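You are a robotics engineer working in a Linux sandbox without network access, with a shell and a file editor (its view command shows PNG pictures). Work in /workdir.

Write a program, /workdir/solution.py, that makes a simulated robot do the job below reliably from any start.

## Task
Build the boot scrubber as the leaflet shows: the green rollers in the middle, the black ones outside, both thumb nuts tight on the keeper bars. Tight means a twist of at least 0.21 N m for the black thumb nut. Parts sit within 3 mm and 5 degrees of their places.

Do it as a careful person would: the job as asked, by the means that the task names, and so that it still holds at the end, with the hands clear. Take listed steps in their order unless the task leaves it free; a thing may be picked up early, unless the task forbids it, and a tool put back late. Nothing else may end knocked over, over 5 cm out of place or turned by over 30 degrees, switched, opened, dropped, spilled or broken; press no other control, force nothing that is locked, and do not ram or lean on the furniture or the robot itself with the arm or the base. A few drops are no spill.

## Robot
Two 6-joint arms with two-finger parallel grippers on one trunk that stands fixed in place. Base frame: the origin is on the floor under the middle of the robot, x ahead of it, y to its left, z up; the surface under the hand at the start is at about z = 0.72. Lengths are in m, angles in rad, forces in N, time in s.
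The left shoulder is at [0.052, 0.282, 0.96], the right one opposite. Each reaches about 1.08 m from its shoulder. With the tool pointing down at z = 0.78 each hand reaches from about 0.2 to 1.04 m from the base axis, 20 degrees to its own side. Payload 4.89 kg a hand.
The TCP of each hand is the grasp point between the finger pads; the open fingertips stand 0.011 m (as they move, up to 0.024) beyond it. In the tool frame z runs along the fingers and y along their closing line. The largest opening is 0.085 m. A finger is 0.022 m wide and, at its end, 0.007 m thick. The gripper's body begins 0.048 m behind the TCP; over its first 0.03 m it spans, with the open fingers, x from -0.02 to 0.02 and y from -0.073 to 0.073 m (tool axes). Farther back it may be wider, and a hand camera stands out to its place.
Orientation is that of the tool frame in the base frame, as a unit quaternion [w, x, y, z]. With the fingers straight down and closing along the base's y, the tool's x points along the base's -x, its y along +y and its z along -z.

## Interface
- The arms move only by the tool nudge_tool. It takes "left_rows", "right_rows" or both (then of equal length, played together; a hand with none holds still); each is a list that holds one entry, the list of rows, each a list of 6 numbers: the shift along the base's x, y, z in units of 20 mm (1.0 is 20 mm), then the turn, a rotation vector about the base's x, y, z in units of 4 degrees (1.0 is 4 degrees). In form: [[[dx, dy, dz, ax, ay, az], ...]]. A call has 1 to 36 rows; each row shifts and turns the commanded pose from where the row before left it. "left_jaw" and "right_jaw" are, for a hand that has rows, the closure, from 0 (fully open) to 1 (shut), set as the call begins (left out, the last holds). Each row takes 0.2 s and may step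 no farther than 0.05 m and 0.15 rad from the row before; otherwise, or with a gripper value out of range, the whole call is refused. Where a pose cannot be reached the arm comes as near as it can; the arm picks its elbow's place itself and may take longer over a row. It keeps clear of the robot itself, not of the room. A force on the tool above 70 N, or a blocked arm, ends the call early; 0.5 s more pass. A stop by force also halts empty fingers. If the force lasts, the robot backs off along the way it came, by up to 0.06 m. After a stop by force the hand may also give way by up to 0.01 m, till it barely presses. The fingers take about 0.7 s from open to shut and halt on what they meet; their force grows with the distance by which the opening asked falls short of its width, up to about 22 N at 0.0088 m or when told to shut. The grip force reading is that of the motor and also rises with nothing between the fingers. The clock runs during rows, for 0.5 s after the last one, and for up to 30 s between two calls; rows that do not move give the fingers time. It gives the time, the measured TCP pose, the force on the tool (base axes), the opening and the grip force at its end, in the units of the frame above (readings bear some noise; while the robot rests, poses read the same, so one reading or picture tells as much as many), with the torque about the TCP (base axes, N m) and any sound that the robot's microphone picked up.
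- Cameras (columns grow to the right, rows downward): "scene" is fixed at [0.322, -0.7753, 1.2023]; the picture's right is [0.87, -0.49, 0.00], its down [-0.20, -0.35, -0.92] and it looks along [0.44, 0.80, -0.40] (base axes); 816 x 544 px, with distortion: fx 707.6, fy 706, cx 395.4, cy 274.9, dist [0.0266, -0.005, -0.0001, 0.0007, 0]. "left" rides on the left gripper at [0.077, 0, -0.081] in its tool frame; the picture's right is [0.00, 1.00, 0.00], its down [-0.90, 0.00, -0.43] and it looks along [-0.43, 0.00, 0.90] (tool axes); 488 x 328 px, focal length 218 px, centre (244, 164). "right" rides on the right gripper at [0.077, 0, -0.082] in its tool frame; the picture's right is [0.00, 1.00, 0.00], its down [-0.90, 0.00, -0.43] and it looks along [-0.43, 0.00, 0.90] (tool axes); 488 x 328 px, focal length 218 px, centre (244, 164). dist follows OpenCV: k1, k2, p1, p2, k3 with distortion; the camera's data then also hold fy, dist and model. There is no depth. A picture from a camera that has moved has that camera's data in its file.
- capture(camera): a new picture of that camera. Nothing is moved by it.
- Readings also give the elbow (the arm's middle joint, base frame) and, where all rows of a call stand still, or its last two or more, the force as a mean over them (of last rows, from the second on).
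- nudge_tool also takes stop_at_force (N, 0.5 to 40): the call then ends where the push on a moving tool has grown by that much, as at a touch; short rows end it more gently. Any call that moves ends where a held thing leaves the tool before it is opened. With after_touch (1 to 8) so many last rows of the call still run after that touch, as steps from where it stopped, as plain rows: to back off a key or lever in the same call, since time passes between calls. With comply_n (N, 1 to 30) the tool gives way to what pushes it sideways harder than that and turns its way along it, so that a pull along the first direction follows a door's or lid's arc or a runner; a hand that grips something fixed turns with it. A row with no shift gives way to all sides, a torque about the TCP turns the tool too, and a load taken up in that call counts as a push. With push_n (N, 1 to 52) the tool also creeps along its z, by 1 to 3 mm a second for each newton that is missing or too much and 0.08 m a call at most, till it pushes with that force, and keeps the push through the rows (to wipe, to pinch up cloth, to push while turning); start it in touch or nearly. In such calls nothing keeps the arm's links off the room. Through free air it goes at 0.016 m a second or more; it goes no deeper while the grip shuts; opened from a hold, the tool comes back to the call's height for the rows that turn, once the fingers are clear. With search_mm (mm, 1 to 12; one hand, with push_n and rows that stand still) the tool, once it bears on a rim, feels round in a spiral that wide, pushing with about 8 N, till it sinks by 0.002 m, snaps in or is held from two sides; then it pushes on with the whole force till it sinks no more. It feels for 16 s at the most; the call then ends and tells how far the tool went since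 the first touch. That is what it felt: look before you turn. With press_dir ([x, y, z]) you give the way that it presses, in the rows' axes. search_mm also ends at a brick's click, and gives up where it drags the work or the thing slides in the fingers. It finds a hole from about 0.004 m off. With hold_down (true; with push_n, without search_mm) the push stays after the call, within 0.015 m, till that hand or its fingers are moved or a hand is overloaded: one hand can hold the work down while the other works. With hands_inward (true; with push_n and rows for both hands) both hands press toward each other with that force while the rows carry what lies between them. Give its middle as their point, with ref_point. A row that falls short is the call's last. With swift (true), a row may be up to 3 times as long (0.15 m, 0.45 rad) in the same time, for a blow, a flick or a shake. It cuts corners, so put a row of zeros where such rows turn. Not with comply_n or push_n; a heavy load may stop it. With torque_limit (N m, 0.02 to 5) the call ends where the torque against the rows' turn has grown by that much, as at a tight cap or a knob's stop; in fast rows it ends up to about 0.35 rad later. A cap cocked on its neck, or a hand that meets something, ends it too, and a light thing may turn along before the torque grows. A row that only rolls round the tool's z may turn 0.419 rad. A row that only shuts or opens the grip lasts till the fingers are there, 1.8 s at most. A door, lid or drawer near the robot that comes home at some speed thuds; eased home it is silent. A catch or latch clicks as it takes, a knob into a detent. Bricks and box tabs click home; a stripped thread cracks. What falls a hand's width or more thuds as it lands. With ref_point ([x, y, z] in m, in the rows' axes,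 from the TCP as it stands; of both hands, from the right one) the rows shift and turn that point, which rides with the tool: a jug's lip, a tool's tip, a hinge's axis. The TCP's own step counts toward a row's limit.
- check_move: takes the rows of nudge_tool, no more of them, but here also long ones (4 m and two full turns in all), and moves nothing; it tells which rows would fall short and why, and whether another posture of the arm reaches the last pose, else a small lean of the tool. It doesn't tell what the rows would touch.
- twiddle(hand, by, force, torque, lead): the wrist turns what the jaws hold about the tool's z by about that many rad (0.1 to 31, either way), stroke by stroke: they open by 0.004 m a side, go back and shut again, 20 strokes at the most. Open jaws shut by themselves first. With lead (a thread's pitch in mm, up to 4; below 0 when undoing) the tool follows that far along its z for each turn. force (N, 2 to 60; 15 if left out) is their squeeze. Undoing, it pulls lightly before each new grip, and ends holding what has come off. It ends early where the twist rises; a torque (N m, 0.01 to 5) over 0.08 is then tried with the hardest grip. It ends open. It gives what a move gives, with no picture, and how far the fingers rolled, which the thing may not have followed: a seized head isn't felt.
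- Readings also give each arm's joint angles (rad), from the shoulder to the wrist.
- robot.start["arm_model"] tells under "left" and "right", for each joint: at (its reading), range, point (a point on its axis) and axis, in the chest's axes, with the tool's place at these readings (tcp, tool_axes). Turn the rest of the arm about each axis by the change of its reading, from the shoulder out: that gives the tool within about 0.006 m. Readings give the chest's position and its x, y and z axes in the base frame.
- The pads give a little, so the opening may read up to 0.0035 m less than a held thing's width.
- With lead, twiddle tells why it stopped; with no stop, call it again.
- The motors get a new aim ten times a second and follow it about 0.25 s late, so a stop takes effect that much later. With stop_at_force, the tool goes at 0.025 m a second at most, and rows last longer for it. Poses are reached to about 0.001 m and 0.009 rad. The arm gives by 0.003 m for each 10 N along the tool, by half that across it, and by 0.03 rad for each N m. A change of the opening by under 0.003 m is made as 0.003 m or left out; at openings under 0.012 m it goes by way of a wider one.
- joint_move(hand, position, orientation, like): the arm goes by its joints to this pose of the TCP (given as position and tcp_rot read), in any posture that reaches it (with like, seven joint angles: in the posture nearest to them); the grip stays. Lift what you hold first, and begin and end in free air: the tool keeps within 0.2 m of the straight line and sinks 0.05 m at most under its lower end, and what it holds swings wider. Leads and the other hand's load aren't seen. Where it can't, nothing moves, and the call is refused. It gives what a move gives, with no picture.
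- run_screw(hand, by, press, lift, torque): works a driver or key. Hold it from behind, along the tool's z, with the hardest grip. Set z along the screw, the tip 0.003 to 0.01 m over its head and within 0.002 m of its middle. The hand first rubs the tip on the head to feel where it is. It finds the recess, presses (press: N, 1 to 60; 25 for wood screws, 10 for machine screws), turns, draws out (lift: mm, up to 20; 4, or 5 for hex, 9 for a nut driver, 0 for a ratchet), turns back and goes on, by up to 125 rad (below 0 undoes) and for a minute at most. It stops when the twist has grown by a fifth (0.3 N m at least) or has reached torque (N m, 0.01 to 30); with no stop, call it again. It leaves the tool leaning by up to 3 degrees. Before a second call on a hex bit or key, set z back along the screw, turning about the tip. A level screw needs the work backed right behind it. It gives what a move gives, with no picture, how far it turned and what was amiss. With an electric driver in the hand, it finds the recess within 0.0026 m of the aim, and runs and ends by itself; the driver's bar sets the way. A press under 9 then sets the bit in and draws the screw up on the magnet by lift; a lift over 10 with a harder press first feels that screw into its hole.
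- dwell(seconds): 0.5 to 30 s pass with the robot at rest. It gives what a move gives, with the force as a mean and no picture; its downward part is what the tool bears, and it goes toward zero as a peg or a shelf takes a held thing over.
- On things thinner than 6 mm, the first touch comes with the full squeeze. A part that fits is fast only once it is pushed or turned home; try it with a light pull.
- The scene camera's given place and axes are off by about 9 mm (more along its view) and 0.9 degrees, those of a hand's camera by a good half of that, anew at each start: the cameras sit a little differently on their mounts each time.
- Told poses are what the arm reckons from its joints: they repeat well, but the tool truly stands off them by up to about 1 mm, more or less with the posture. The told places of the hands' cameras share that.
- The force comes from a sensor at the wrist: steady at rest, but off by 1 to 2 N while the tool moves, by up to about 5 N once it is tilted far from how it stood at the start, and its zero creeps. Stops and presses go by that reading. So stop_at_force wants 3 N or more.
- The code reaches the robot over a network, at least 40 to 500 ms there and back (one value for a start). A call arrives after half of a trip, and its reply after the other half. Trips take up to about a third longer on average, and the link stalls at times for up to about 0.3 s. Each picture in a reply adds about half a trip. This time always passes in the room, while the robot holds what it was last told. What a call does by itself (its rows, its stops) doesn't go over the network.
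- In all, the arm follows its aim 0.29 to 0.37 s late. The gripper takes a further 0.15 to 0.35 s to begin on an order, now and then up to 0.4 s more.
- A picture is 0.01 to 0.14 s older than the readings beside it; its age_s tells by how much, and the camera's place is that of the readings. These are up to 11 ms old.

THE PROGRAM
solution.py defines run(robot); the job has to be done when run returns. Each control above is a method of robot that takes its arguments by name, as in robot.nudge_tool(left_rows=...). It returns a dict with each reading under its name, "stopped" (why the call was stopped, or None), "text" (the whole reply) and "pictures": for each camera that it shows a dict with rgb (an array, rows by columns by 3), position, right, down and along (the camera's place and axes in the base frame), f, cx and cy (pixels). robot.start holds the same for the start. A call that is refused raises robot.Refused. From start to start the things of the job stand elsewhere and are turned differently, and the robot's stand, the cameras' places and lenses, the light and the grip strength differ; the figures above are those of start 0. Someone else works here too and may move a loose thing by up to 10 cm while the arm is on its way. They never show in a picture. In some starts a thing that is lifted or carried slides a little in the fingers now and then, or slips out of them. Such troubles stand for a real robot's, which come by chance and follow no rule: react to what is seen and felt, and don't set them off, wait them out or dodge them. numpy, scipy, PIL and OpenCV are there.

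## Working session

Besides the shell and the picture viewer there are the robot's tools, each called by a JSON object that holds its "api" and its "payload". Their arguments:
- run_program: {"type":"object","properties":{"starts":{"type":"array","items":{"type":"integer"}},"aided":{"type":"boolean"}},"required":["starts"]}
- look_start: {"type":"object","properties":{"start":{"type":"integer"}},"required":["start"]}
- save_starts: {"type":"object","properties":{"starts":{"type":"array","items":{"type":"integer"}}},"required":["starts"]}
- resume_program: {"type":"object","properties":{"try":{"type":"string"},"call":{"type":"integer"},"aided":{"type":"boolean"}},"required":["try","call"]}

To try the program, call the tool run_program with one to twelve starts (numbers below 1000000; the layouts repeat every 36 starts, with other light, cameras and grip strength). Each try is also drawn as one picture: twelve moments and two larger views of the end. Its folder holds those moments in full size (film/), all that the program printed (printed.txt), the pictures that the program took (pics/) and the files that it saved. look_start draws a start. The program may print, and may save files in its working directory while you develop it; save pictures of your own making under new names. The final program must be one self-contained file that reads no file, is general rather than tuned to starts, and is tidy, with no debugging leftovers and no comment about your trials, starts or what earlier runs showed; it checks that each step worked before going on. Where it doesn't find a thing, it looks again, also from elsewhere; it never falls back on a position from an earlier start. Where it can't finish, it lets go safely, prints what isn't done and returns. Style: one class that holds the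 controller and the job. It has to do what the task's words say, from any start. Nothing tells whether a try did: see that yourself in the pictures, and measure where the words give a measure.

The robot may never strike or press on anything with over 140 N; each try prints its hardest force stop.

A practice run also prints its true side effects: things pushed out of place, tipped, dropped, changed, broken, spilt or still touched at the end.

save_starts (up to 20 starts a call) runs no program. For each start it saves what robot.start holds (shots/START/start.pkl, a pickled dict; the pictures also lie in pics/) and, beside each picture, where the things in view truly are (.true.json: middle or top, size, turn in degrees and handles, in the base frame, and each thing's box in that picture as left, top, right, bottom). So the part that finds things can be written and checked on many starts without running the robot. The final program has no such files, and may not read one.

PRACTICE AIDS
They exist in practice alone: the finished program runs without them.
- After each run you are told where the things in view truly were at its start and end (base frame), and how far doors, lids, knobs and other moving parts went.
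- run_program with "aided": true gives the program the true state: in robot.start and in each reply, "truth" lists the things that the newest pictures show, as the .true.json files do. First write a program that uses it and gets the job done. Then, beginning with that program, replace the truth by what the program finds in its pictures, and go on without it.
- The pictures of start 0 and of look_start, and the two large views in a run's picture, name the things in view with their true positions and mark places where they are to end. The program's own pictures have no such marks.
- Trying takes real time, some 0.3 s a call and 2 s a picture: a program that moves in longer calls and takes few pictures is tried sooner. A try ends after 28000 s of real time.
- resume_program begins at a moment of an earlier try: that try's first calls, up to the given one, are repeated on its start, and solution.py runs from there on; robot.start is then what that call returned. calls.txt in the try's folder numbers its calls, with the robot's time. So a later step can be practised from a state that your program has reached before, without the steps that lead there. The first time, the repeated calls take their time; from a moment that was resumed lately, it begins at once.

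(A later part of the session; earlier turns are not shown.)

{"api": "run_program", "payload": {"starts": [108,109,110,111,112,113,114,115,116,117,118,119]}}

```text
start 108: the program ran to its end; ended at 1031 s after 395 calls; force stops 0; side effects: none; picture: runs/046_start108/film.png
truly, at the start (base frame, m): black brush roller middle [0.773, 0.106, 0.754], turned 0.0 degrees; green brush roller middle [0.773, 0.168, 0.754], turned 0.0 degrees; green brush roller middle [0.773, -0.226, 0.754], turned 0.0 degrees; black brush roller middle [0.773, -0.288, 0.754], turned 0.0 degrees; yellow keeper bar middle [0.682, 0.239, 0.738], turned 103.0 degrees; yellow keeper bar middle [0.773, -0.35, 0.738], turned -90.0 degrees; black thumb nut middle [0.867, 0.309, 0.74], turned 6.0 degrees; black thumb nut middle [0.856, -0.397, 0.74], turned 46.0 degrees; blue work t-shirt middle [0.855, 0.452, 0.774], its own corners (two of the hem, then the upper outer ends) [[0.894, 0.531, 0.722], [0.853, 0.487, 0.721], [0.801, 0.536, 0.746], [0.837, 0.53, 0.721]], the middle of its top edge [0.847, 0.436, 0.813], 10% lying open; boot scrubber frame middle [0.773, -0.06, 0.763], turned -90.0 degrees; boot scrubber kit board middle [0.763, -0.06, 0.739], turned -90.0 degrees
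truly, at the end (base frame, m): black brush roller middle [0.857, -0.06, 0.763], turned 90.0 degrees; green brush roller middle [0.745, -0.06, 0.763], turned -90.0 degrees; green brush roller middle [0.801, -0.061, 0.763], turned 90.0 degrees; black brush roller middle [0.688, -0.06, 0.763], turned 90.0 degrees; yellow keeper bar middle [0.772, 0.04, 0.774], turned 90.0 degrees; yellow keeper bar middle [0.773, -0.16, 0.774], turned -90.0 degrees; black thumb nut middle [0.773, 0.04, 0.788], turned -82.0 degrees; black thumb nut middle [0.773, -0.16, 0.788], turned 45.0 degrees
Built; both thumb nuts bore 0.28 N m.

start 109: the program ran to its end; ended at 1012 s after 378 calls; force stops 0; side effects: none; picture: runs/046_start109/film.png
truly, at the start (base frame, m): black brush roller middle [0.723, 0.106, 0.754], turned 0.0 degrees; green brush roller middle [0.723, 0.168, 0.754], turned 0.0 degrees; green brush roller middle [0.876, -0.146, 0.738], turned 90.0 degrees; black brush roller middle [0.723, -0.288, 0.754], turned 0.0 degrees; yellow keeper bar middle [0.752, 0.289, 0.738], turned -91.0 degrees; yellow keeper bar middle [0.723, -0.35, 0.738], turned -90.0 degrees; black thumb nut middle [0.881, 0.224, 0.728], turned 22.0 degrees; black thumb nut middle [0.819, -0.409, 0.74], turned -5.0 degrees; boot scrubber frame middle [0.723, -0.06, 0.763], turned -90.0 degrees; boot scrubber kit board middle [0.713, -0.06, 0.739], turned -90.0 degrees; blue work t-shirt middle [0.805, 0.452, 0.774], its own corners (two of the hem, then the upper outer ends) [[0.844, 0.531, 0.722], [0.803, 0.488, 0.721], [0.751, 0.536, 0.746], [0.787, 0.53, 0.721]], the middle of its top edge [0.797, 0.436, 0.813], 10% lying open
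truly, at the end (base frame, m): black brush roller middle [0.808, -0.061, 0.763], turned 90.0 degrees; green brush roller middle [0.695, -0.061, 0.763], turned 90.0 degrees; green brush roller middle [0.751, -0.061, 0.763], turned 90.0 degrees; black brush roller middle [0.639, -0.06, 0.763], turned 90.0 degrees; yellow keeper bar middle [0.723, 0.039, 0.774], turned -90.0 degrees; yellow keeper bar middle [0.723, -0.161, 0.774], turned -90.0 degrees; black thumb nut middle [0.723, 0.04, 0.788], turned -17.0 degrees; black thumb nut middle [0.723, -0.16, 0.788], turned 7.0 degrees
Built; both thumb nuts bore 0.28 N m.

start 110: the program ran to its end; ended at 1177 s after 419 calls; force stops 0; side effects: none; picture: runs/046_start110/film.png
truly, at the start (base frame, m): black brush roller middle [0.873, 0.156, 0.754], turned 0.0 degrees; green brush roller middle [1.035, 0.073, 0.738], turned -89.0 degrees; green brush roller middle [0.873, -0.176, 0.754], turned 0.0 degrees; black brush roller middle [0.873, -0.238, 0.754], turned 0.0 degrees; yellow keeper bar middle [0.79, 0.303, 0.738], turned -76.0 degrees; yellow keeper bar middle [0.873, -0.3, 0.738], turned -90.0 degrees; black thumb nut middle [0.938, 0.364, 0.74], turned 180.0 degrees; black thumb nut middle [0.908, -0.381, 0.74], turned -88.0 degrees; boot scrubber frame middle [0.873, -0.01, 0.763], turned -90.0 degrees; boot scrubber kit board middle [0.863, -0.01, 0.739], turned -90.0 degrees
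truly, at the end (base frame, m): black brush roller middle [0.788, -0.009, 0.763], turned -90.0 degrees; green brush roller middle [0.844, -0.01, 0.763], turned -90.0 degrees; green brush roller middle [0.901, -0.011, 0.763], turned 90.0 degrees; black brush roller middle [0.957, -0.009, 0.763], turned 90.0 degrees; yellow keeper bar middle [0.872, 0.09, 0.774], turned -90.0 degrees; yellow keeper bar middle [0.873, -0.11, 0.774], turned -90.0 degrees; black thumb nut middle [0.873, 0.09, 0.788], turned 77.0 degrees; black thumb nut middle [0.873, -0.11, 0.788], turned -99.0 degrees
A green roller was laid handier.
Built; both thumb nuts bore 0.28 N m.

start 111: the program ran to its end; ended at 1039 s after 384 calls; force stops 0; side effects: none; picture: runs/046_start111/film.png
truly, at the start (base frame, m): black brush roller middle [0.823, 0.106, 0.754], turned 0.0 degrees; green brush roller middle [0.823, 0.168, 0.754], turned 0.0 degrees; green brush roller middle [0.823, -0.226, 0.754], turned 0.0 degrees; black brush roller middle [0.823, -0.288, 0.754], turned 0.0 degrees; yellow keeper bar middle [0.823, 0.23, 0.738], turned -90.0 degrees; yellow keeper bar middle [0.823, -0.35, 0.738], turned -90.0 degrees; black thumb nut middle [0.821, 0.297, 0.74], turned -39.0 degrees; black thumb nut middle [0.812, -0.465, 0.728], turned -69.0 degrees; boot scrubber frame middle [0.823, -0.06, 0.763], turned -90.0 degrees; blue work t-shirt middle [0.905, 0.452, 0.774], its own corners (two of the hem, then the upper outer ends) [[0.944, 0.531, 0.722], [0.903, 0.487, 0.721], [0.851, 0.536, 0.746], [0.887, 0.53, 0.721]], the middle of its top edge [0.897, 0.436, 0.813], 10% lying open; boot scrubber kit board middle [0.813, -0.06, 0.739], turned -90.0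 degrees
truly, at the end (base frame, m): black brush roller middle [0.907, -0.061, 0.763], turned 90.0 degrees; green brush roller middle [0.795, -0.06, 0.763], turned -90.0 degrees; green brush roller middle [0.851, -0.06, 0.763], turned 90.0 degrees; black brush roller middle [0.739, -0.061, 0.763], turned 90.0 degrees; yellow keeper bar middle [0.823, 0.04, 0.774], turned -90.0 degrees; yellow keeper bar middle [0.824, -0.16, 0.774], turned -90.0 degrees; black thumb nut middle [0.823, 0.04, 0.788], turned -82.0 degrees; black thumb nut middle [0.823, -0.16, 0.788], turned -19.0 degrees
Built; both thumb nuts bore 0.28 N m.

start 112: the program ran to its end; ended at 1050 s after 413 calls; force stops 0; side effects: none; picture: runs/046_start112/film.png
truly, at the start (base frame, m): black brush roller middle [0.723, 0.106, 0.754], turned 0.0 degrees; green brush roller middle [0.723, 0.168, 0.754], turned 0.0 degrees; green brush roller middle [0.723, -0.226, 0.754], turned 0.0 degrees; black brush roller middle [0.723, -0.288, 0.754], turned 0.0 degrees; yellow keeper bar middle [0.682, 0.271, 0.738], turned 103.0 degrees; yellow keeper bar middle [0.723, -0.35, 0.738], turned -90.0 degrees; black thumb nut middle [0.842, 0.326, 0.73], turned -100.0 degrees; black thumb nut middle [0.823, -0.458, 0.728], turned -154.0 degrees; boot scrubber frame middle [0.723, -0.06, 0.763], turned -90.0 degrees; blue work t-shirt middle [0.805, 0.452, 0.774], its own corners (two of the hem, then the upper outer ends) [[0.844, 0.531, 0.722], [0.803, 0.488, 0.721], [0.751, 0.536, 0.746], [0.787, 0.53, 0.721]], the middle of its top edge [0.797, 0.436, 0.813], 10% lying open; boot scrubber kit board middle [0.713, -0.06, 0.739], turned -90.0 degrees
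truly, at the end (base frame, m): black brush roller middle [0.807, -0.061, 0.763], turned 90.0 degrees; green brush roller middle [0.694, -0.06, 0.763], turned 90.0 degrees; green brush roller middle [0.751, -0.061, 0.763], turned 90.0 degrees; black brush roller middle [0.639, -0.061, 0.763], turned 90.0 degrees; yellow keeper bar middle [0.723, 0.039, 0.774], turned 90.0 degrees; yellow keeper bar middle [0.723, -0.16, 0.774], turned -90.0 degrees; black thumb nut middle [0.723, 0.04, 0.788], turned 129.0 degrees; black thumb nut middle [0.723, -0.16, 0.788], turned -90.0 degrees
A thumb nut was laid handier.
Built; both thumb nuts bore 0.28 N m.

start 113: the program ran to its end; ended at 1194 s after 442 calls; force stops 0; side effects: none; picture: runs/046_start113/film.png
truly, at the start (base frame, m): black brush roller middle [0.723, 0.106, 0.754], turned 0.0 degrees; green brush roller middle [0.723, 0.168, 0.754], turned 0.0 degrees; green brush roller middle [0.723, -0.226, 0.754], turned 0.0 degrees; black brush roller middle [0.723, -0.288, 0.754], turned 0.0 degrees; yellow keeper bar middle [0.723, 0.23, 0.738], turned -90.0 degrees; yellow keeper bar middle [0.723, -0.35, 0.738], turned -90.0 degrees; black thumb nut middle [0.684, 0.307, 0.74], turned -122.0 degrees; black thumb nut middle [0.824, -0.42, 0.74], turned 90.0 degrees; blue work t-shirt middle [0.805, 0.452, 0.774], its own corners (two of the hem, then the upper outer ends) [[0.844, 0.531, 0.722], [0.803, 0.488, 0.721], [0.751, 0.536, 0.746], [0.787, 0.53, 0.721]], the middle of its top edge [0.797, 0.436, 0.813], 10% lying open; boot scrubber frame middle [0.723, -0.06, 0.763], turned -90.0 degrees; boot scrubber kit board middle [0.713, -0.06, 0.739], turned -90.0 degrees
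truly, at the end (base frame, m): black brush roller middle [0.807, -0.062, 0.763], turned 90.0 degrees; green brush roller middle [0.695, -0.061, 0.763], turned 90.0 degrees; green brush roller middle [0.751, -0.06, 0.763], turned 90.0 degrees; black brush roller middle [0.639, -0.061, 0.763], turned 90.0 degrees; yellow keeper bar middle [0.723, 0.04, 0.774], turned -90.0 degrees; yellow keeper bar middle [0.723, -0.161, 0.774], turned -90.0 degrees; black thumb nut middle [0.723, 0.04, 0.788], turned -165.0 degrees; black thumb nut middle [0.723, -0.16, 0.788], turned 97.0 degrees
Trying again: the fingers did not close on the keeper bar.
Built; both thumb nuts bore 0.28 N m.

start 114: the program ran to its end; ended at 1013 s after 384 calls; force stops 0; side effects: none; picture: runs/046_start114/film.png
truly, at the start (base frame, m): black brush roller middle [0.773, 0.106, 0.754], turned 0.0 degrees; green brush roller middle [0.773, 0.168, 0.754], turned 0.0 degrees; green brush roller middle [0.773, -0.226, 0.754], turned 0.0 degrees; black brush roller middle [0.773, -0.288, 0.754], turned 0.0 degrees; yellow keeper bar middle [0.773, 0.23, 0.738], turned -90.0 degrees; yellow keeper bar middle [0.75, -0.349, 0.738], turned -86.0 degrees; black thumb nut middle [0.691, 0.272, 0.74], turned 128.0 degrees; black thumb nut middle [0.813, -0.456, 0.728], turned -7.0 degrees; boot scrubber frame middle [0.773, -0.06, 0.763], turned -90.0 degrees; boot scrubber kit board middle [0.763, -0.06, 0.739], turned -90.0 degrees; blue work t-shirt middle [0.855, 0.452, 0.774], its own corners (two of the hem, then the upper outer ends) [[0.894, 0.531, 0.722], [0.853, 0.487, 0.721], [0.801, 0.536, 0.746], [0.837, 0.53, 0.721]], the middle of its top edge [0.847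, 0.436, 0.813], 10% lying open
truly, at the end (base frame, m): black brush roller middle [0.857, -0.06, 0.763], turned 90.0 degrees; green brush roller middle [0.744, -0.06, 0.763], turned -90.0 degrees; green brush roller middle [0.8, -0.06, 0.763], turned 90.0 degrees; black brush roller middle [0.688, -0.06, 0.763], turned 90.0 degrees; yellow keeper bar middle [0.772, 0.041, 0.774], turned -90.0 degrees; yellow keeper bar middle [0.772, -0.16, 0.774], turned -90.0 degrees; black thumb nut middle [0.773, 0.04, 0.788], turned 82.0 degrees; black thumb nut middle [0.773, -0.16, 0.788], turned 54.0 degrees
Built; both thumb nuts bore 0.28 N m.

start 115: the program ran to its end; ended at 1021 s after 380 calls; force stops 0; side effects: none; picture: runs/046_start115/film.png
truly, at the start (base frame, m): black brush roller middle [0.723, 0.156, 0.754], turned 0.0 degrees; green brush roller middle [0.723, 0.218, 0.754], turned 0.0 degrees; green brush roller middle [0.878, -0.47, 0.739], turned 7.0 degrees; black brush roller middle [0.723, -0.238, 0.754], turned 0.0 degrees; yellow keeper bar middle [0.723, 0.28, 0.738], turned -90.0 degrees; yellow keeper bar middle [0.734, -0.288, 0.738], turned 89.0 degrees; black thumb nut middle [0.857, 0.325, 0.74], turned 44.0 degrees; black thumb nut middle [0.724, -0.421, 0.728], turned -48.0 degrees; boot scrubber frame middle [0.723, -0.01, 0.763], turned -90.0 degrees; boot scrubber kit board middle [0.713, -0.01, 0.739], turned -90.0 degrees; blue work t-shirt middle [0.805, 0.502, 0.774], its own corners (two of the hem, then the upper outer ends) [[0.844, 0.581, 0.722], [0.803, 0.538, 0.721], [0.751, 0.586, 0.746], [0.787, 0.58, 0.721]], the middle of its top edge [0.797, 0.486, 0.813], 10% lying open
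truly, at the end (base frame, m): black brush roller middle [0.806, -0.011, 0.763], turned 90.0 degrees; green brush roller middle [0.695, -0.01, 0.763], turned 90.0 degrees; green brush roller middle [0.75, -0.011, 0.763], turned 90.0 degrees; black brush roller middle [0.638, -0.01, 0.763], turned 90.0 degrees; yellow keeper bar middle [0.722, 0.09, 0.774], turned -90.0 degrees; yellow keeper bar middle [0.722, -0.11, 0.774], turned 90.0 degrees; black thumb nut middle [0.723, 0.09, 0.788], turned 7.0 degrees; black thumb nut middle [0.723, -0.11, 0.788], turned -71.0 degrees
Built; both thumb nuts bore 0.28 N m.

start 116: the program ran to its end; ended at 1006 s after 383 calls; force stops 0; side effects: none; picture: runs/046_start116/film.png
truly, at the start (base frame, m): black brush roller middle [0.773, 0.106, 0.754], turned 0.0 degrees; green brush roller middle [0.773, 0.168, 0.754], turned 0.0 degrees; green brush roller middle [0.773, -0.226, 0.754], turned 0.0 degrees; black brush roller middle [0.773, -0.288, 0.754], turned 0.0 degrees; yellow keeper bar middle [0.831, 0.219, 0.738], turned 94.0 degrees; yellow keeper bar middle [0.773, -0.35, 0.738], turned -90.0 degrees; black thumb nut middle [0.922, 0.11, 0.728], turned 26.0 degrees; black thumb nut middle [0.801, -0.426, 0.74], turned -25.0 degrees; boot scrubber frame middle [0.773, -0.06, 0.763], turned -90.0 degrees; boot scrubber kit board middle [0.763, -0.06, 0.739], turned -90.0 degrees
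truly, at the end (base frame, m): black brush roller middle [0.857, -0.061, 0.763], turned 90.0 degrees; green brush roller middle [0.745, -0.06, 0.763], turned -90.0 degrees; green brush roller middle [0.801, -0.061, 0.763], turned 90.0 degrees; black brush roller middle [0.689, -0.06, 0.763], turned 90.0 degrees; yellow keeper bar middle [0.773, 0.04, 0.774], turned 90.0 degrees; yellow keeper bar middle [0.773, -0.16, 0.774], turned -90.0 degrees; black thumb nut middle [0.773, 0.04, 0.788], turned -15.0 degrees; black thumb nut middle [0.773, -0.16, 0.788], turned -19.0 degrees
Built; both thumb nuts bore 0.28 N m.

start 117: the program ran to its end; ended at 1035 s after 388 calls; force stops 0; side effects: none; picture: runs/046_start117/film.png
truly, at the start (base frame, m): black brush roller middle [0.773, 0.106, 0.754], turned 0.0 degrees; green brush roller middle [0.773, 0.168, 0.754], turned 0.0 degrees; green brush roller middle [0.773, -0.226, 0.754], turned 0.0 degrees; black brush roller middle [0.773, -0.288, 0.754], turned 0.0 degrees; yellow keeper bar middle [0.695, 0.268, 0.738], turned 60.0 degrees; yellow keeper bar middle [0.773, -0.35, 0.738], turned -90.0 degrees; black thumb nut middle [0.923, 0.066, 0.728], turned -76.0 degrees; black thumb nut middle [0.811, -0.407, 0.74], turned 154.0 degrees; blue work t-shirt middle [0.855, 0.452, 0.774], its own corners (two of the hem, then the upper outer ends) [[0.894, 0.531, 0.722], [0.853, 0.487, 0.721], [0.801, 0.536, 0.746], [0.837, 0.53, 0.721]], the middle of its top edge [0.847, 0.436, 0.813], 10% lying open; boot scrubber frame middle [0.773, -0.06, 0.763], turned -90.0 degrees; boot scrubber kit board middle [0.763, -0.06, 0.739], turned -90.0 degrees
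truly, at the end (base frame, m): black brush roller middle [0.857, -0.06, 0.763], turned 90.0 degrees; green brush roller middle [0.745, -0.06, 0.763], turned -90.0 degrees; green brush roller middle [0.801, -0.06, 0.763], turned 90.0 degrees; black brush roller middle [0.689, -0.06, 0.763], turned 90.0 degrees; yellow keeper bar middle [0.772, 0.04, 0.774], turned 90.0 degrees; yellow keeper bar middle [0.772, -0.16, 0.774], turned -90.0 degrees; black thumb nut middle [0.773, 0.04, 0.788], turned -114.0 degrees; black thumb nut middle [0.773, -0.16, 0.788], turned 158.0 degrees
Built; both thumb nuts bore 0.28 N m.

start 118: the program ran to its end; ended at 1241 s after 421 calls; force stops 0; side effects: none; picture: runs/046_start118/film.png
truly, at the start (base frame, m): black brush roller middle [0.723, 0.156, 0.754], turned 0.0 degrees; green brush roller middle [0.723, 0.218, 0.754], turned 0.0 degrees; green brush roller middle [0.723, -0.176, 0.754], turned 0.0 degrees; black brush roller middle [0.723, -0.238, 0.754], turned 0.0 degrees; yellow keeper bar middle [0.656, 0.277, 0.738], turned 92.0 degrees; yellow keeper bar middle [0.723, -0.3, 0.738], turned -90.0 degrees; black thumb nut middle [0.804, 0.354, 0.74], turned -88.0 degrees; black thumb nut middle [0.729, -0.419, 0.728], turned 14.0 degrees; boot scrubber frame middle [0.723, -0.01, 0.763], turned -90.0 degrees; boot scrubber kit board middle [0.713, -0.01, 0.739], turned -90.0 degrees; blue work t-shirt middle [0.805, 0.502, 0.774], its own corners (two of the hem, then the upper outer ends) [[0.844, 0.581, 0.722], [0.803, 0.538, 0.721], [0.751, 0.586, 0.746], [0.787, 0.58, 0.721]], the middle of its top edge [0.797, 0.486, 0.813], 10% lying open
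truly, at the end (base frame, m): black brush roller middle [0.807, -0.011, 0.763], turned 90.0 degrees; green brush roller middle [0.695, -0.01, 0.763], turned 90.0 degrees; green brush roller middle [0.751, -0.01, 0.763], turned 90.0 degrees; black brush roller middle [0.639, -0.01, 0.763], turned 90.0 degrees; yellow keeper bar middle [0.722, 0.09, 0.774], turned 90.0 degrees; yellow keeper bar middle [0.723, -0.11, 0.774], turned -90.0 degrees; black thumb nut middle [0.723, 0.09, 0.788], turned -130.0 degrees; black thumb nut middle [0.723, -0.11, 0.788], turned 15.0 degrees
Trying again: the fingers did not close on the keeper bar.
Built; both thumb nuts bore 0.28 N m.

start 119: the program ran to its end; ended at 1182 s after 406 calls; force stops 0; side effects: none; picture: runs/046_start119/film.png
truly, at the start (base frame, m): black brush roller middle [0.823, 0.156, 0.754], turned 0.0 degrees; green brush roller middle [0.823, 0.218, 0.754], turned 0.0 degrees; green brush roller middle [0.823, -0.176, 0.754], turned 0.0 degrees; black brush roller middle [0.823, -0.238, 0.754], turned 0.0 degrees; yellow keeper bar middle [0.935, 0.265, 0.738], turned -91.0 degrees; yellow keeper bar middle [0.823, -0.3, 0.738], turned -90.0 degrees; black thumb nut middle [0.869, 0.361, 0.74], turned 25.0 degrees; black thumb nut middle [0.852, -0.344, 0.74], turned 48.0 degrees; blue work t-shirt middle [0.905, 0.502, 0.774], its own corners (two of the hem, then the upper outer ends) [[0.944, 0.581, 0.722], [0.903, 0.537, 0.721], [0.851, 0.586, 0.746], [0.887, 0.58, 0.721]], the middle of its top edge [0.897, 0.486, 0.813], 10% lying open; boot scrubber frame middle [0.823, -0.01, 0.763], turned -90.0 degrees; boot scrubber kit board middle [0.813, -0.01,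 0.739], turned -90.0 degrees
truly, at the end (base frame, m): black brush roller middle [0.907, -0.009, 0.763], turned 90.0 degrees; green brush roller middle [0.794, -0.01, 0.763], turned -90.0 degrees; green brush roller middle [0.851, -0.011, 0.763], turned 90.0 degrees; black brush roller middle [0.739, -0.01, 0.763], turned 90.0 degrees; yellow keeper bar middle [0.822, 0.09, 0.774], turned -90.0 degrees; yellow keeper bar middle [0.823, -0.11, 0.774], turned -90.0 degrees; black thumb nut middle [0.823, 0.09, 0.788], turned -70.0 degrees; black thumb nut middle [0.823, -0.11, 0.788], turned 40.0 degrees
Built; both thumb nuts bore 0.28 N m.
```

{"api": "run_program", "payload": {"starts": [120,121,122,123,124,125,126,127,128,129,130,131]}}

```text
start 120: the program ran to its end; ended at 1006 s after 380 calls; force stops 0; side effects: none; picture: runs/047_start120/film.png
truly, at the start (base frame, m): black brush roller middle [0.723, 0.156, 0.754], turned 0.0 degrees; green brush roller middle [0.723, 0.218, 0.754], turned 0.0 degrees; green brush roller middle [0.723, -0.176, 0.754], turned 0.0 degrees; black brush roller middle [0.723, -0.238, 0.754], turned 0.0 degrees; yellow keeper bar middle [0.723, 0.28, 0.738], turned -90.0 degrees; yellow keeper bar middle [0.723, -0.3, 0.738], turned -90.0 degrees; black thumb nut middle [0.661, 0.348, 0.74], turned -165.0 degrees; black thumb nut middle [0.808, -0.379, 0.74], turned -33.0 degrees; boot scrubber frame middle [0.723, -0.01, 0.763], turned -90.0 degrees; boot scrubber kit board middle [0.713, -0.01, 0.739], turned -90.0 degrees; blue work t-shirt middle [0.805, 0.502, 0.774], its own corners (two of the hem, then the upper outer ends) [[0.844, 0.581, 0.722], [0.803, 0.538, 0.721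], [0.751, 0.586, 0.746], [0.787, 0.58, 0.721]], the middle of its top edge [0.797, 0.486, 0.813], 10% lying open
truly, at the end (base frame, m): black brush roller middle [0.807, -0.011, 0.763], turned 90.0 degrees; green brush roller middle [0.695, -0.01, 0.763], turned 90.0 degrees; green brush roller middle [0.751, -0.011, 0.763], turned 90.0 degrees; black brush roller middle [0.638, -0.01, 0.763], turned 90.0 degrees; yellow keeper bar middle [0.723, 0.09, 0.774], turned -90.0 degrees; yellow keeper bar middle [0.722, -0.11, 0.774], turned -90.0 degrees; black thumb nut middle [0.723, 0.09, 0.788], turned 158.0 degrees; black thumb nut middle [0.722, -0.11, 0.788], turned -40.0 degrees
Built; both thumb nuts bore 0.28 N m.

start 121: the program ran to its end; ended at 1142 s after 400 calls; force stops 0; side effects: none; picture: runs/047_start121/film.png
truly, at the start (base frame, m): black brush roller middle [0.773, 0.106, 0.754], turned 0.0 degrees; green brush roller middle [0.773, 0.168, 0.754], turned 0.0 degrees; green brush roller middle [0.773, -0.226, 0.754], turned 0.0 degrees; black brush roller middle [0.773, -0.288, 0.754], turned 0.0 degrees; yellow keeper bar middle [0.71, 0.298, 0.738], turned -94.0 degrees; yellow keeper bar middle [0.83, -0.353, 0.738], turned 94.0 degrees; black thumb nut middle [0.922, 0.235, 0.73], turned -96.0 degrees; black thumb nut middle [0.856, -0.426, 0.74], turned -32.0 degrees; boot scrubber frame middle [0.773, -0.06, 0.763], turned -90.0 degrees; boot scrubber kit board middle [0.763, -0.06, 0.739], turned -90.0 degrees; blue work t-shirt middle [0.855, 0.452, 0.774], its own corners (two of the hem, then the upper outer ends) [[0.894, 0.531, 0.722], [0.853, 0.487, 0.721], [0.801, 0.536, 0.746], [0.837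, 0.53, 0.721]], the middle of its top edge [0.847, 0.436, 0.813], 10% lying open
truly, at the end (base frame, m): black brush roller middle [0.857, -0.061, 0.763], turned 90.0 degrees; green brush roller middle [0.744, -0.059, 0.763], turned -90.0 degrees; green brush roller middle [0.8, -0.06, 0.763], turned 90.0 degrees; black brush roller middle [0.688, -0.061, 0.763], turned 90.0 degrees; yellow keeper bar middle [0.772, 0.04, 0.774], turned -90.0 degrees; yellow keeper bar middle [0.772, -0.161, 0.774], turned 90.0 degrees; black thumb nut middle [0.772, 0.04, 0.788], turned -88.0 degrees; black thumb nut middle [0.773, -0.16, 0.788], turned -22.0 degrees
A thumb nut was laid handier.
Built; both thumb nuts bore 0.28 N m.

start 122: the program ran to its end; ended at 1105 s after 405 calls; force stops 0; side effects: none; picture: runs/047_start122/film.png
truly, at the start (base frame, m): black brush roller middle [0.773, 0.106, 0.754], turned 0.0 degrees; green brush roller middle [0.773, 0.168, 0.754], turned 0.0 degrees; green brush roller middle [0.773, -0.226, 0.754], turned 0.0 degrees; black brush roller middle [0.932, -0.234, 0.738], turned -94.0 degrees; yellow keeper bar middle [0.773, 0.23, 0.738], turned -90.0 degrees; yellow keeper bar middle [0.773, -0.35, 0.738], turned -90.0 degrees; black thumb nut middle [0.924, 0.111, 0.728], turned -98.0 degrees; black thumb nut middle [0.762, -0.449, 0.73], turned -167.0 degrees; boot scrubber frame middle [0.773, -0.06, 0.763], turned -90.0 degrees; boot scrubber kit board middle [0.763, -0.06, 0.739], turned -90.0 degrees
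truly, at the end (base frame, m): black brush roller middle [0.857, -0.06, 0.763], turned 90.0 degrees; green brush roller middle [0.744, -0.061, 0.763], turned -90.0 degrees; green brush roller middle [0.8, -0.06, 0.763], turned 90.0 degrees; black brush roller middle [0.689, -0.06, 0.763], turned -90.0 degrees; yellow keeper bar middle [0.772, 0.04, 0.774], turned -90.0 degrees; yellow keeper bar middle [0.772, -0.16, 0.774], turned -90.0 degrees; black thumb nut middle [0.773, 0.04, 0.788], turned -138.0 degrees; black thumb nut middle [0.773, -0.16, 0.788], turned -77.0 degrees
A thumb nut was laid handier.
Built; both thumb nuts bore 0.28 N m.

start 123: the program ran to its end; ended at 1176 s after 451 calls; force stops 0; side effects: none; picture: runs/047_start123/film.png
truly, at the start (base frame, m): black brush roller middle [0.723, 0.156, 0.754], turned 0.0 degrees; green brush roller middle [0.723, 0.218, 0.754], turned 0.0 degrees; green brush roller middle [0.723, -0.176, 0.754], turned 0.0 degrees; black brush roller middle [0.723, -0.238, 0.754], turned 0.0 degrees; yellow keeper bar middle [0.723, 0.28, 0.738], turned -90.0 degrees; yellow keeper bar middle [0.723, -0.3, 0.738], turned -90.0 degrees; black thumb nut middle [0.736, 0.387, 0.734], turned 0.0 degrees; black thumb nut middle [0.801, -0.4, 0.734], turned 2.0 degrees; blue work t-shirt middle [0.805, 0.502, 0.774], its own corners (two of the hem, then the upper outer ends) [[0.844, 0.581, 0.722], [0.803, 0.538, 0.721], [0.751, 0.586, 0.746], [0.787, 0.58, 0.721]], the middle of its top edge [0.797, 0.486, 0.813], 10% lying open; boot scrubber frame middle [0.723, -0.01, 0.763], turned -90.0 degrees; boot scrubber kit board middle [0.713, -0.01, 0.739], turned -90.0 degrees
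truly, at the end (base frame, m): black brush roller middle [0.806, -0.012, 0.763], turned 90.0 degrees; green brush roller middle [0.695, -0.01, 0.763], turned 90.0 degrees; green brush roller middle [0.751, -0.011, 0.763], turned 90.0 degrees; black brush roller middle [0.638, -0.011, 0.763], turned 90.0 degrees; yellow keeper bar middle [0.722, 0.089, 0.774], turned -90.0 degrees; yellow keeper bar middle [0.723, -0.111, 0.774], turned -90.0 degrees; black thumb nut middle [0.723, 0.09, 0.788], turned 94.0 degrees; black thumb nut middle [0.723, -0.11, 0.788], turned 155.0 degrees
A thumb nut was laid handier.
A thumb nut was laid handier.
A thumb nut was laid handier.
Built; both thumb nuts bore 0.28 N m.

start 124: the program ran to its end; ended at 1009 s after 395 calls; force stops 0; side effects: none; picture: runs/047_start124/film.png
truly, at the start (base frame, m): black brush roller middle [0.723, 0.206, 0.754], turned 0.0 degrees; green brush roller middle [0.723, 0.268, 0.754], turned 0.0 degrees; green brush roller middle [0.723, -0.126, 0.754], turned 0.0 degrees; black brush roller middle [0.827, -0.382, 0.738], turned 171.0 degrees; yellow keeper bar middle [0.723, 0.33, 0.738], turned -90.0 degrees; yellow keeper bar middle [0.723, -0.25, 0.738], turned -90.0 degrees; black thumb nut middle [0.764, 0.414, 0.74], turned -34.0 degrees; black thumb nut middle [0.799, -0.307, 0.74], turned -48.0 degrees; boot scrubber frame middle [0.723, 0.04, 0.763], turned -90.0 degrees; boot scrubber kit board middle [0.713, 0.04, 0.739], turned -90.0 degrees; blue work t-shirt middle [0.805, 0.552, 0.774], its own corners (two of the hem, then the upper outer ends) [[0.844, 0.631, 0.722], [0.803, 0.588, 0.721], [0.751, 0.636, 0.746], [0.787, 0.63, 0.721]],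 the middle of its top edge [0.797, 0.536, 0.813], 10% lying open
truly, at the end (base frame, m): black brush roller middle [0.807, 0.039, 0.763], turned -90.0 degrees; green brush roller middle [0.695, 0.039, 0.763], turned -90.0 degrees; green brush roller middle [0.751, 0.04, 0.763], turned 90.0 degrees; black brush roller middle [0.639, 0.04, 0.763], turned -90.0 degrees; yellow keeper bar middle [0.723, 0.14, 0.774], turned -90.0 degrees; yellow keeper bar middle [0.723, -0.06, 0.774], turned -90.0 degrees; black thumb nut middle [0.723, 0.14, 0.788], turned -138.0 degrees; black thumb nut middle [0.723, -0.06, 0.788], turned 133.0 degrees
Built; both thumb nuts bore 0.28 N m.

start 125: the program ran to its end; ended at 1012 s after 380 calls; force stops 0; side effects: none; picture: runs/047_start125/film.png
truly, at the start (base frame, m): black brush roller middle [0.773, 0.106, 0.754], turned 0.0 degrees; green brush roller middle [0.773, 0.168, 0.754], turned 0.0 degrees; green brush roller middle [0.773, -0.226, 0.754], turned 0.0 degrees; black brush roller middle [0.773, -0.288, 0.754], turned 0.0 degrees; yellow keeper bar middle [0.773, 0.23, 0.738], turned -90.0 degrees; yellow keeper bar middle [0.773, -0.35, 0.738], turned -90.0 degrees; black thumb nut middle [0.924, 0.182, 0.728], turned 68.0 degrees; black thumb nut middle [0.796, -0.418, 0.74], turned 44.0 degrees; boot scrubber frame middle [0.773, -0.06, 0.763], turned -90.0 degrees; boot scrubber kit board middle [0.763, -0.06, 0.739], turned -90.0 degrees; blue work t-shirt middle [0.855, 0.452, 0.774], its own corners (two of the hem, then the upper outer ends) [[0.894, 0.531, 0.722], [0.853, 0.487, 0.721], [0.801, 0.536, 0.746], [0.837, 0.53, 0.721]], the middle of its top edge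 [0.847, 0.436, 0.813], 10% lying open
truly, at the end (base frame, m): black brush roller middle [0.857, -0.061, 0.763], turned 90.0 degrees; green brush roller middle [0.745, -0.061, 0.763], turned -90.0 degrees; green brush roller middle [0.801, -0.061, 0.763], turned 90.0 degrees; black brush roller middle [0.689, -0.061, 0.763], turned 90.0 degrees; yellow keeper bar middle [0.772, 0.039, 0.774], turned -90.0 degrees; yellow keeper bar middle [0.773, -0.161, 0.774], turned -90.0 degrees; black thumb nut middle [0.773, 0.039, 0.788], turned 21.0 degrees; black thumb nut middle [0.773, -0.161, 0.788], turned 47.0 degrees
Built; both thumb nuts bore 0.28 N m.

start 126: the program ran to its end; ended at 1068 s after 413 calls; force stops 0; side effects: none; picture: runs/047_start126/film.png
truly, at the start (base frame, m): black brush roller middle [0.723, 0.106, 0.754], turned 0.0 degrees; green brush roller middle [0.723, 0.168, 0.754], turned 0.0 degrees; green brush roller middle [0.723, -0.226, 0.754], turned 0.0 degrees; black brush roller middle [0.723, -0.288, 0.754], turned 0.0 degrees; yellow keeper bar middle [0.865, 0.145, 0.737], turned 29.0 degrees; yellow keeper bar middle [0.723, -0.35, 0.738], turned -90.0 degrees; black thumb nut middle [0.78, 0.328, 0.73], turned 102.0 degrees; black thumb nut middle [0.796, -0.474, 0.728], turned -175.0 degrees; blue work t-shirt middle [0.804, 0.453, 0.774], its own corners (two of the hem, then the upper outer ends) [[0.844, 0.531, 0.722], [0.803, 0.488, 0.721], [0.751, 0.536, 0.746], [0.787, 0.53, 0.721]], the middle of its top edge [0.797, 0.436, 0.813], 10% lying open; boot scrubber frame middle [0.723, -0.06, 0.763], turned -90.0 degrees; boot scrubber kit board middle [0.713, -0.06, 0.739], turned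 -90.0 degrees
truly, at the end (base frame, m): black brush roller middle [0.807, -0.06, 0.763], turned 90.0 degrees; green brush roller middle [0.695, -0.06, 0.763], turned 90.0 degrees; green brush roller middle [0.75, -0.061, 0.763], turned 90.0 degrees; black brush roller middle [0.639, -0.06, 0.763], turned 90.0 degrees; yellow keeper bar middle [0.722, 0.04, 0.774], turned 90.0 degrees; yellow keeper bar middle [0.723, -0.161, 0.774], turned -90.0 degrees; black thumb nut middle [0.723, 0.04, 0.788], turned -100.0 degrees; black thumb nut middle [0.723, -0.16, 0.788], turned -173.0 degrees
A thumb nut was laid handier.
Built; both thumb nuts bore 0.28 N m.

start 127: the program ran to its end; ended at 1318 s after 443 calls; force stops 0; side effects: none; picture: runs/047_start127/film.png
truly, at the start (base frame, m): black brush roller middle [0.723, 0.106, 0.754], turned 0.0 degrees; green brush roller middle [0.723, 0.168, 0.754], turned 0.0 degrees; green brush roller middle [0.723, -0.226, 0.754], turned 0.0 degrees; black brush roller middle [0.723, -0.288, 0.754], turned 0.0 degrees; yellow keeper bar middle [0.723, 0.23, 0.738], turned -90.0 degrees; yellow keeper bar middle [0.723, -0.35, 0.738], turned -90.0 degrees; black thumb nut middle [0.88, 0.163, 0.728], turned 17.0 degrees; black thumb nut middle [0.78, -0.474, 0.728], turned 62.0 degrees; boot scrubber frame middle [0.723, -0.06, 0.763], turned -90.0 degrees; boot scrubber kit board middle [0.713, -0.06, 0.739], turned -90.0 degrees; blue work t-shirt middle [0.805, 0.452, 0.774], its own corners (two of the hem, then the upper outer ends) [[0.844, 0.531, 0.722], [0.803, 0.488, 0.721], [0.751, 0.536, 0.746], [0.787, 0.53, 0.721]], the middle of its top edge [0.797, 0.436, 0.813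], 10% lying open
truly, at the end (base frame, m): black brush roller middle [0.807, -0.061, 0.763], turned 90.0 degrees; green brush roller middle [0.695, -0.061, 0.763], turned 90.0 degrees; green brush roller middle [0.751, -0.061, 0.763], turned 90.0 degrees; black brush roller middle [0.639, -0.06, 0.763], turned 90.0 degrees; yellow keeper bar middle [0.723, 0.04, 0.774], turned -90.0 degrees; yellow keeper bar middle [0.723, -0.161, 0.774], turned -90.0 degrees; black thumb nut middle [0.723, 0.04, 0.788], turned -16.0 degrees; black thumb nut middle [0.723, -0.16, 0.788], turned 67.0 degrees
Trying again: the fingers did not close on the keeper bar.
Built; both thumb nuts bore 0.28 N m.

start 128: the program ran to its end; ended at 1436 s after 511 calls; force stops 0; side effects: none; picture: runs/047_start128/film.png
truly, at the start (base frame, m): black brush roller middle [0.773, 0.106, 0.754], turned 0.0 degrees; green brush roller middle [0.773, 0.168, 0.754], turned 0.0 degrees; green brush roller middle [0.773, -0.226, 0.754], turned 0.0 degrees; black brush roller middle [0.773, -0.288, 0.754], turned 0.0 degrees; yellow keeper bar middle [0.826, 0.253, 0.738], turned 103.0 degrees; yellow keeper bar middle [0.773, -0.35, 0.738], turned -90.0 degrees; black thumb nut middle [0.931, 0.108, 0.728], turned -93.0 degrees; black thumb nut middle [0.794, -0.433, 0.74], turned 59.0 degrees; boot scrubber frame middle [0.773, -0.06, 0.763], turned -90.0 degrees; boot scrubber kit board middle [0.763, -0.06, 0.739], turned -90.0 degrees
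truly, at the end (base frame, m): black brush roller middle [0.857, -0.061, 0.763], turned 90.0 degrees; green brush roller middle [0.745, -0.06, 0.763], turned -90.0 degrees; green brush roller middle [0.801, -0.06, 0.763], turned 90.0 degrees; black brush roller middle [0.689, -0.06, 0.763], turned 90.0 degrees; yellow keeper bar middle [0.772, 0.039, 0.774], turned 90.0 degrees; yellow keeper bar middle [0.773, -0.161, 0.774], turned -90.0 degrees; black thumb nut middle [0.773, 0.04, 0.788], turned -128.0 degrees; black thumb nut middle [0.773, -0.16, 0.788], turned 68.0 degrees
Trying again: the keeper bar slipped out of the fingers.
Trying again: the keeper bar slipped out of the fingers.
Trying again: the keeper bar slipped out of the fingers.
Built; both thumb nuts bore 0.28 N m.

start 129: the program ran to its end; ended at 1057 s after 394 calls; force stops 0; side effects: none; picture: runs/047_start129/film.png
truly, at the start (base frame, m): black brush roller middle [0.773, 0.156, 0.754], turned 0.0 degrees; green brush roller middle [0.773, 0.218, 0.754], turned 0.0 degrees; green brush roller middle [0.773, -0.176, 0.754], turned 0.0 degrees; black brush roller middle [0.773, -0.238, 0.754], turned 0.0 degrees; yellow keeper bar middle [0.773, 0.28, 0.738], turned -90.0 degrees; yellow keeper bar middle [0.773, -0.3, 0.738], turned -90.0 degrees; black thumb nut middle [0.707, 0.346, 0.74], turned 152.0 degrees; black thumb nut middle [0.764, -0.416, 0.728], turned 24.0 degrees; boot scrubber frame middle [0.773, -0.01, 0.763], turned -90.0 degrees; boot scrubber kit board middle [0.763, -0.01, 0.739], turned -90.0 degrees; blue work t-shirt middle [0.855, 0.502, 0.774], its own corners (two of the hem, then the upper outer ends) [[0.894, 0.581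, 0.722], [0.853, 0.537, 0.721], [0.801, 0.586, 0.746], [0.837, 0.58, 0.721]], the middle of its top edge [0.847, 0.486, 0.813], 10% lying open
truly, at the end (base frame, m): black brush roller middle [0.857, -0.01, 0.763], turned -90.0 degrees; green brush roller middle [0.745, -0.01, 0.763], turned -90.0 degrees; green brush roller middle [0.801, -0.01, 0.763], turned 90.0 degrees; black brush roller middle [0.689, -0.01, 0.763], turned 90.0 degrees; yellow keeper bar middle [0.772, 0.09, 0.774], turned -90.0 degrees; yellow keeper bar middle [0.773, -0.11, 0.774], turned -90.0 degrees; black thumb nut middle [0.773, 0.09, 0.788], turned 109.0 degrees; black thumb nut middle [0.773, -0.11, 0.788], turned 73.0 degrees
Built; both thumb nuts bore 0.28 N m.

start 130: the program ran to its end; ended at 1079 s after 402 calls; force stops 0; side effects: none; picture: runs/047_start130/film.png
truly, at the start (base frame, m): black brush roller middle [0.723, 0.206, 0.754], turned 0.0 degrees; green brush roller middle [0.723, 0.268, 0.754], turned 0.0 degrees; green brush roller middle [0.723, -0.126, 0.754], turned 0.0 degrees; black brush roller middle [0.723, -0.188, 0.754], turned 0.0 degrees; yellow keeper bar middle [0.753, 0.371, 0.738], turned -109.0 degrees; yellow keeper bar middle [0.723, -0.25, 0.738], turned -90.0 degrees; black thumb nut middle [0.877, 0.26, 0.728], turned -61.0 degrees; black thumb nut middle [0.733, -0.345, 0.733], turned -156.0 degrees; boot scrubber frame middle [0.723, 0.04, 0.763], turned -90.0 degrees; boot scrubber kit board middle [0.713, 0.04, 0.739], turned -90.0 degrees; blue work t-shirt middle [0.805, 0.552, 0.774], its own corners (two of the hem, then the upper outer ends) [[0.844, 0.631, 0.722], [0.803, 0.588,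 0.721], [0.751, 0.636, 0.746], [0.787, 0.63, 0.721]], the middle of its top edge [0.797, 0.536, 0.813], 10% lying open
truly, at the end (base frame, m): black brush roller middle [0.806, 0.04, 0.763], turned -90.0 degrees; green brush roller middle [0.695, 0.039, 0.763], turned -90.0 degrees; green brush roller middle [0.751, 0.039, 0.763], turned 90.0 degrees; black brush roller middle [0.639, 0.04, 0.763], turned -90.0 degrees; yellow keeper bar middle [0.723, 0.14, 0.774], turned -90.0 degrees; yellow keeper bar middle [0.723, -0.06, 0.774], turned -90.0 degrees; black thumb nut middle [0.723, 0.14, 0.788], turned -109.0 degrees; black thumb nut middle [0.723, -0.06, 0.788], turned -53.0 degrees
A thumb nut was laid handier.
Built; both thumb nuts bore 0.28 N m.

start 131: the program ran to its end; ended at 1009 s after 375 calls; force stops 0; side effects: none; picture: runs/047_start131/film.png
truly, at the start (base frame, m): black brush roller middle [0.472, 0.551, 0.754], turned 45.0 degrees; green brush roller middle [0.428, 0.595, 0.754], turned 45.0 degrees; green brush roller middle [0.706, 0.316, 0.754], turned 45.0 degrees; black brush roller middle [0.75, 0.272, 0.754], turned 45.0 degrees; yellow keeper bar middle [0.303, 0.589, 0.738], turned -47.0 degrees; yellow keeper bar middle [0.794, 0.228, 0.738], turned -45.0 degrees; black thumb nut middle [0.463, 0.767, 0.73], turned 139.0 degrees; black thumb nut middle [0.911, 0.247, 0.74], turned -132.0 degrees; blue work t-shirt middle [0.284, 0.854, 0.774], its own corners (two of the hem, then the upper outer ends) [[0.256, 0.937, 0.722], [0.258, 0.877, 0.721], [0.187, 0.875, 0.746], [0.217, 0.896, 0.721]], the middle of its top edge [0.29, 0.837, 0.813], 10% lying open; boot scrubber frame middle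 [0.589, 0.433, 0.763], turned -45.0 degrees; boot scrubber kit board middle [0.582, 0.426, 0.739], turned -45.0 degrees
truly, at the end (base frame, m): black brush roller middle [0.648, 0.494, 0.763], turned -45.0 degrees; green brush roller middle [0.569, 0.413, 0.763], turned -45.0 degrees; green brush roller middle [0.608, 0.453, 0.763], turned -45.0 degrees; black brush roller middle [0.529, 0.374, 0.763], turned -45.0 degrees; yellow keeper bar middle [0.518, 0.505, 0.774], turned -45.0 degrees; yellow keeper bar middle [0.659, 0.362, 0.774], turned -45.0 degrees; black thumb nut middle [0.518, 0.504, 0.788], turned 66.0 degrees; black thumb nut middle [0.66, 0.363, 0.788], turned -148.0 degrees; boot scrubber frame middle [0.589, 0.434, 0.763], turned -45.0 degrees; boot scrubber kit board middle [0.582, 0.426, 0.739], turned -45.0 degrees
A thumb nut was laid handier.
Built; both thumb nuts bore 0.28 N m.
```

View /workdir/runs/047_start128/film.png

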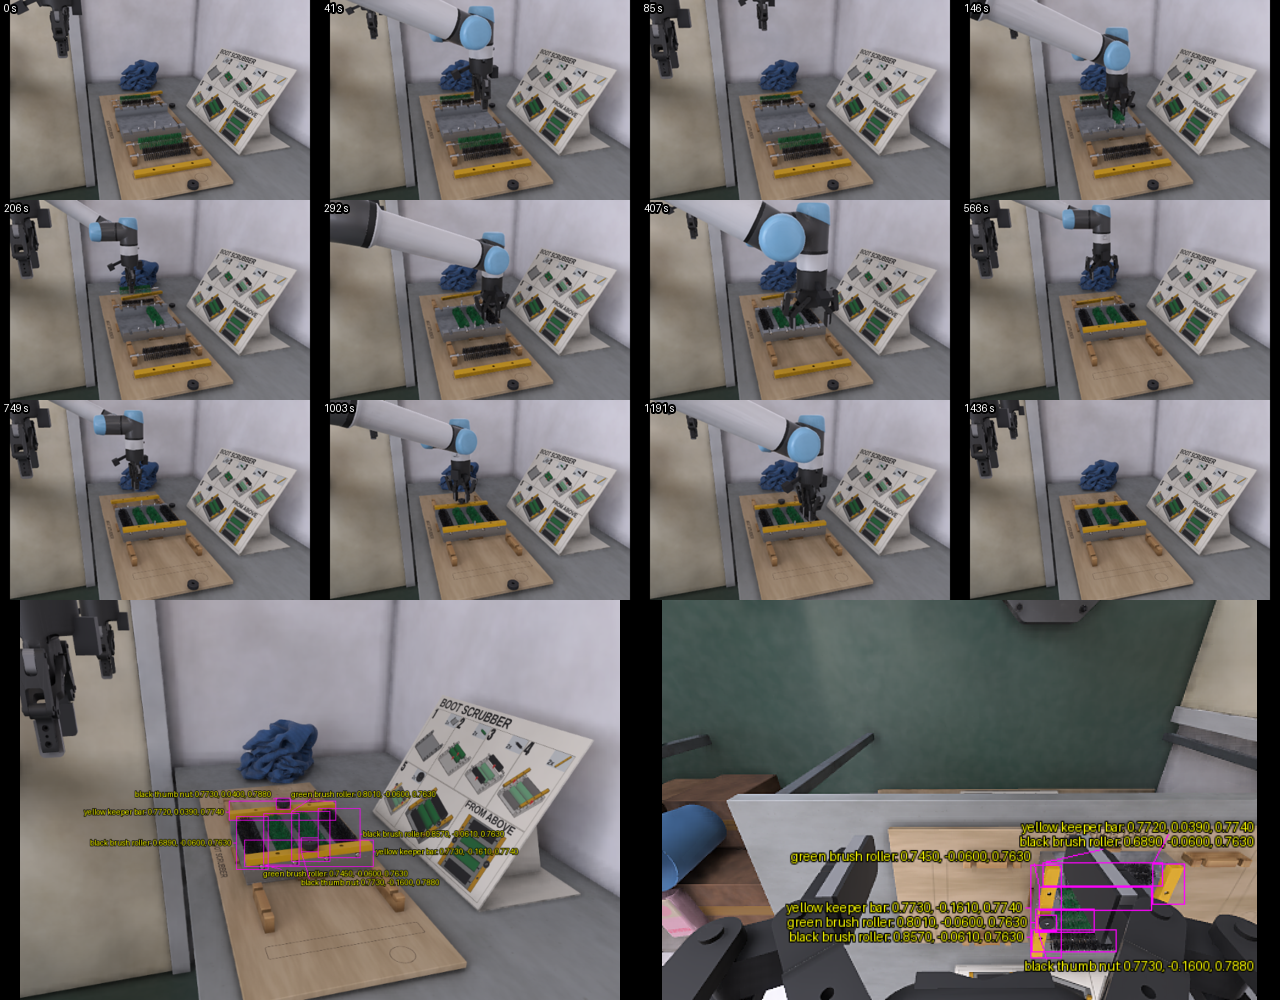

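```bash
cd /workdir && cmp solution.py final_v2.py && cmp solution.py runs/047_start131/solution.py && echo "solution.py is the tried file"; grep -n -i "debug\|truth\|pickle\|open(\|start [0-9]" solution.py; head -6 solution.py; cat runs/044_*/printed.txt runs/046_*/printed.txt runs/047_*/printed.txt | sort | uniq -c; grep -l "did not close" runs/04[467]_*/printed.txt
```

```text
solution.py is the tried file
"""Builds the boot scrubber: green rollers, black rollers, keeper bars, thumb nuts.

Poses are 4 x 4 matrices in the robot's base frame and lengths are in metres, except
that the bounds of solids are written in millimetres. The kit's axes have their origin
on the board under the middle of the scrubber's frame, with x away from the robot.
"""
      1 A green roller was laid handier.
      1 A keeper bar was laid handier.
     13 A thumb nut was laid handier.
     36 Built; both thumb nuts bore 0.28 N m.
      5 Trying again: the fingers did not close on the keeper bar.
      2 Trying again: the fingers did not close on the thumb nut.
      3 Trying again: the keeper bar slipped out of the fingers.
runs/044_start103/printed.txt
runs/044_start104/printed.txt
runs/044_start105/printed.txt
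runs/044_start98/printed.txt
runs/046_start113/printed.txt
runs/046_start118/printed.txt
runs/047_start127/printed.txt
```

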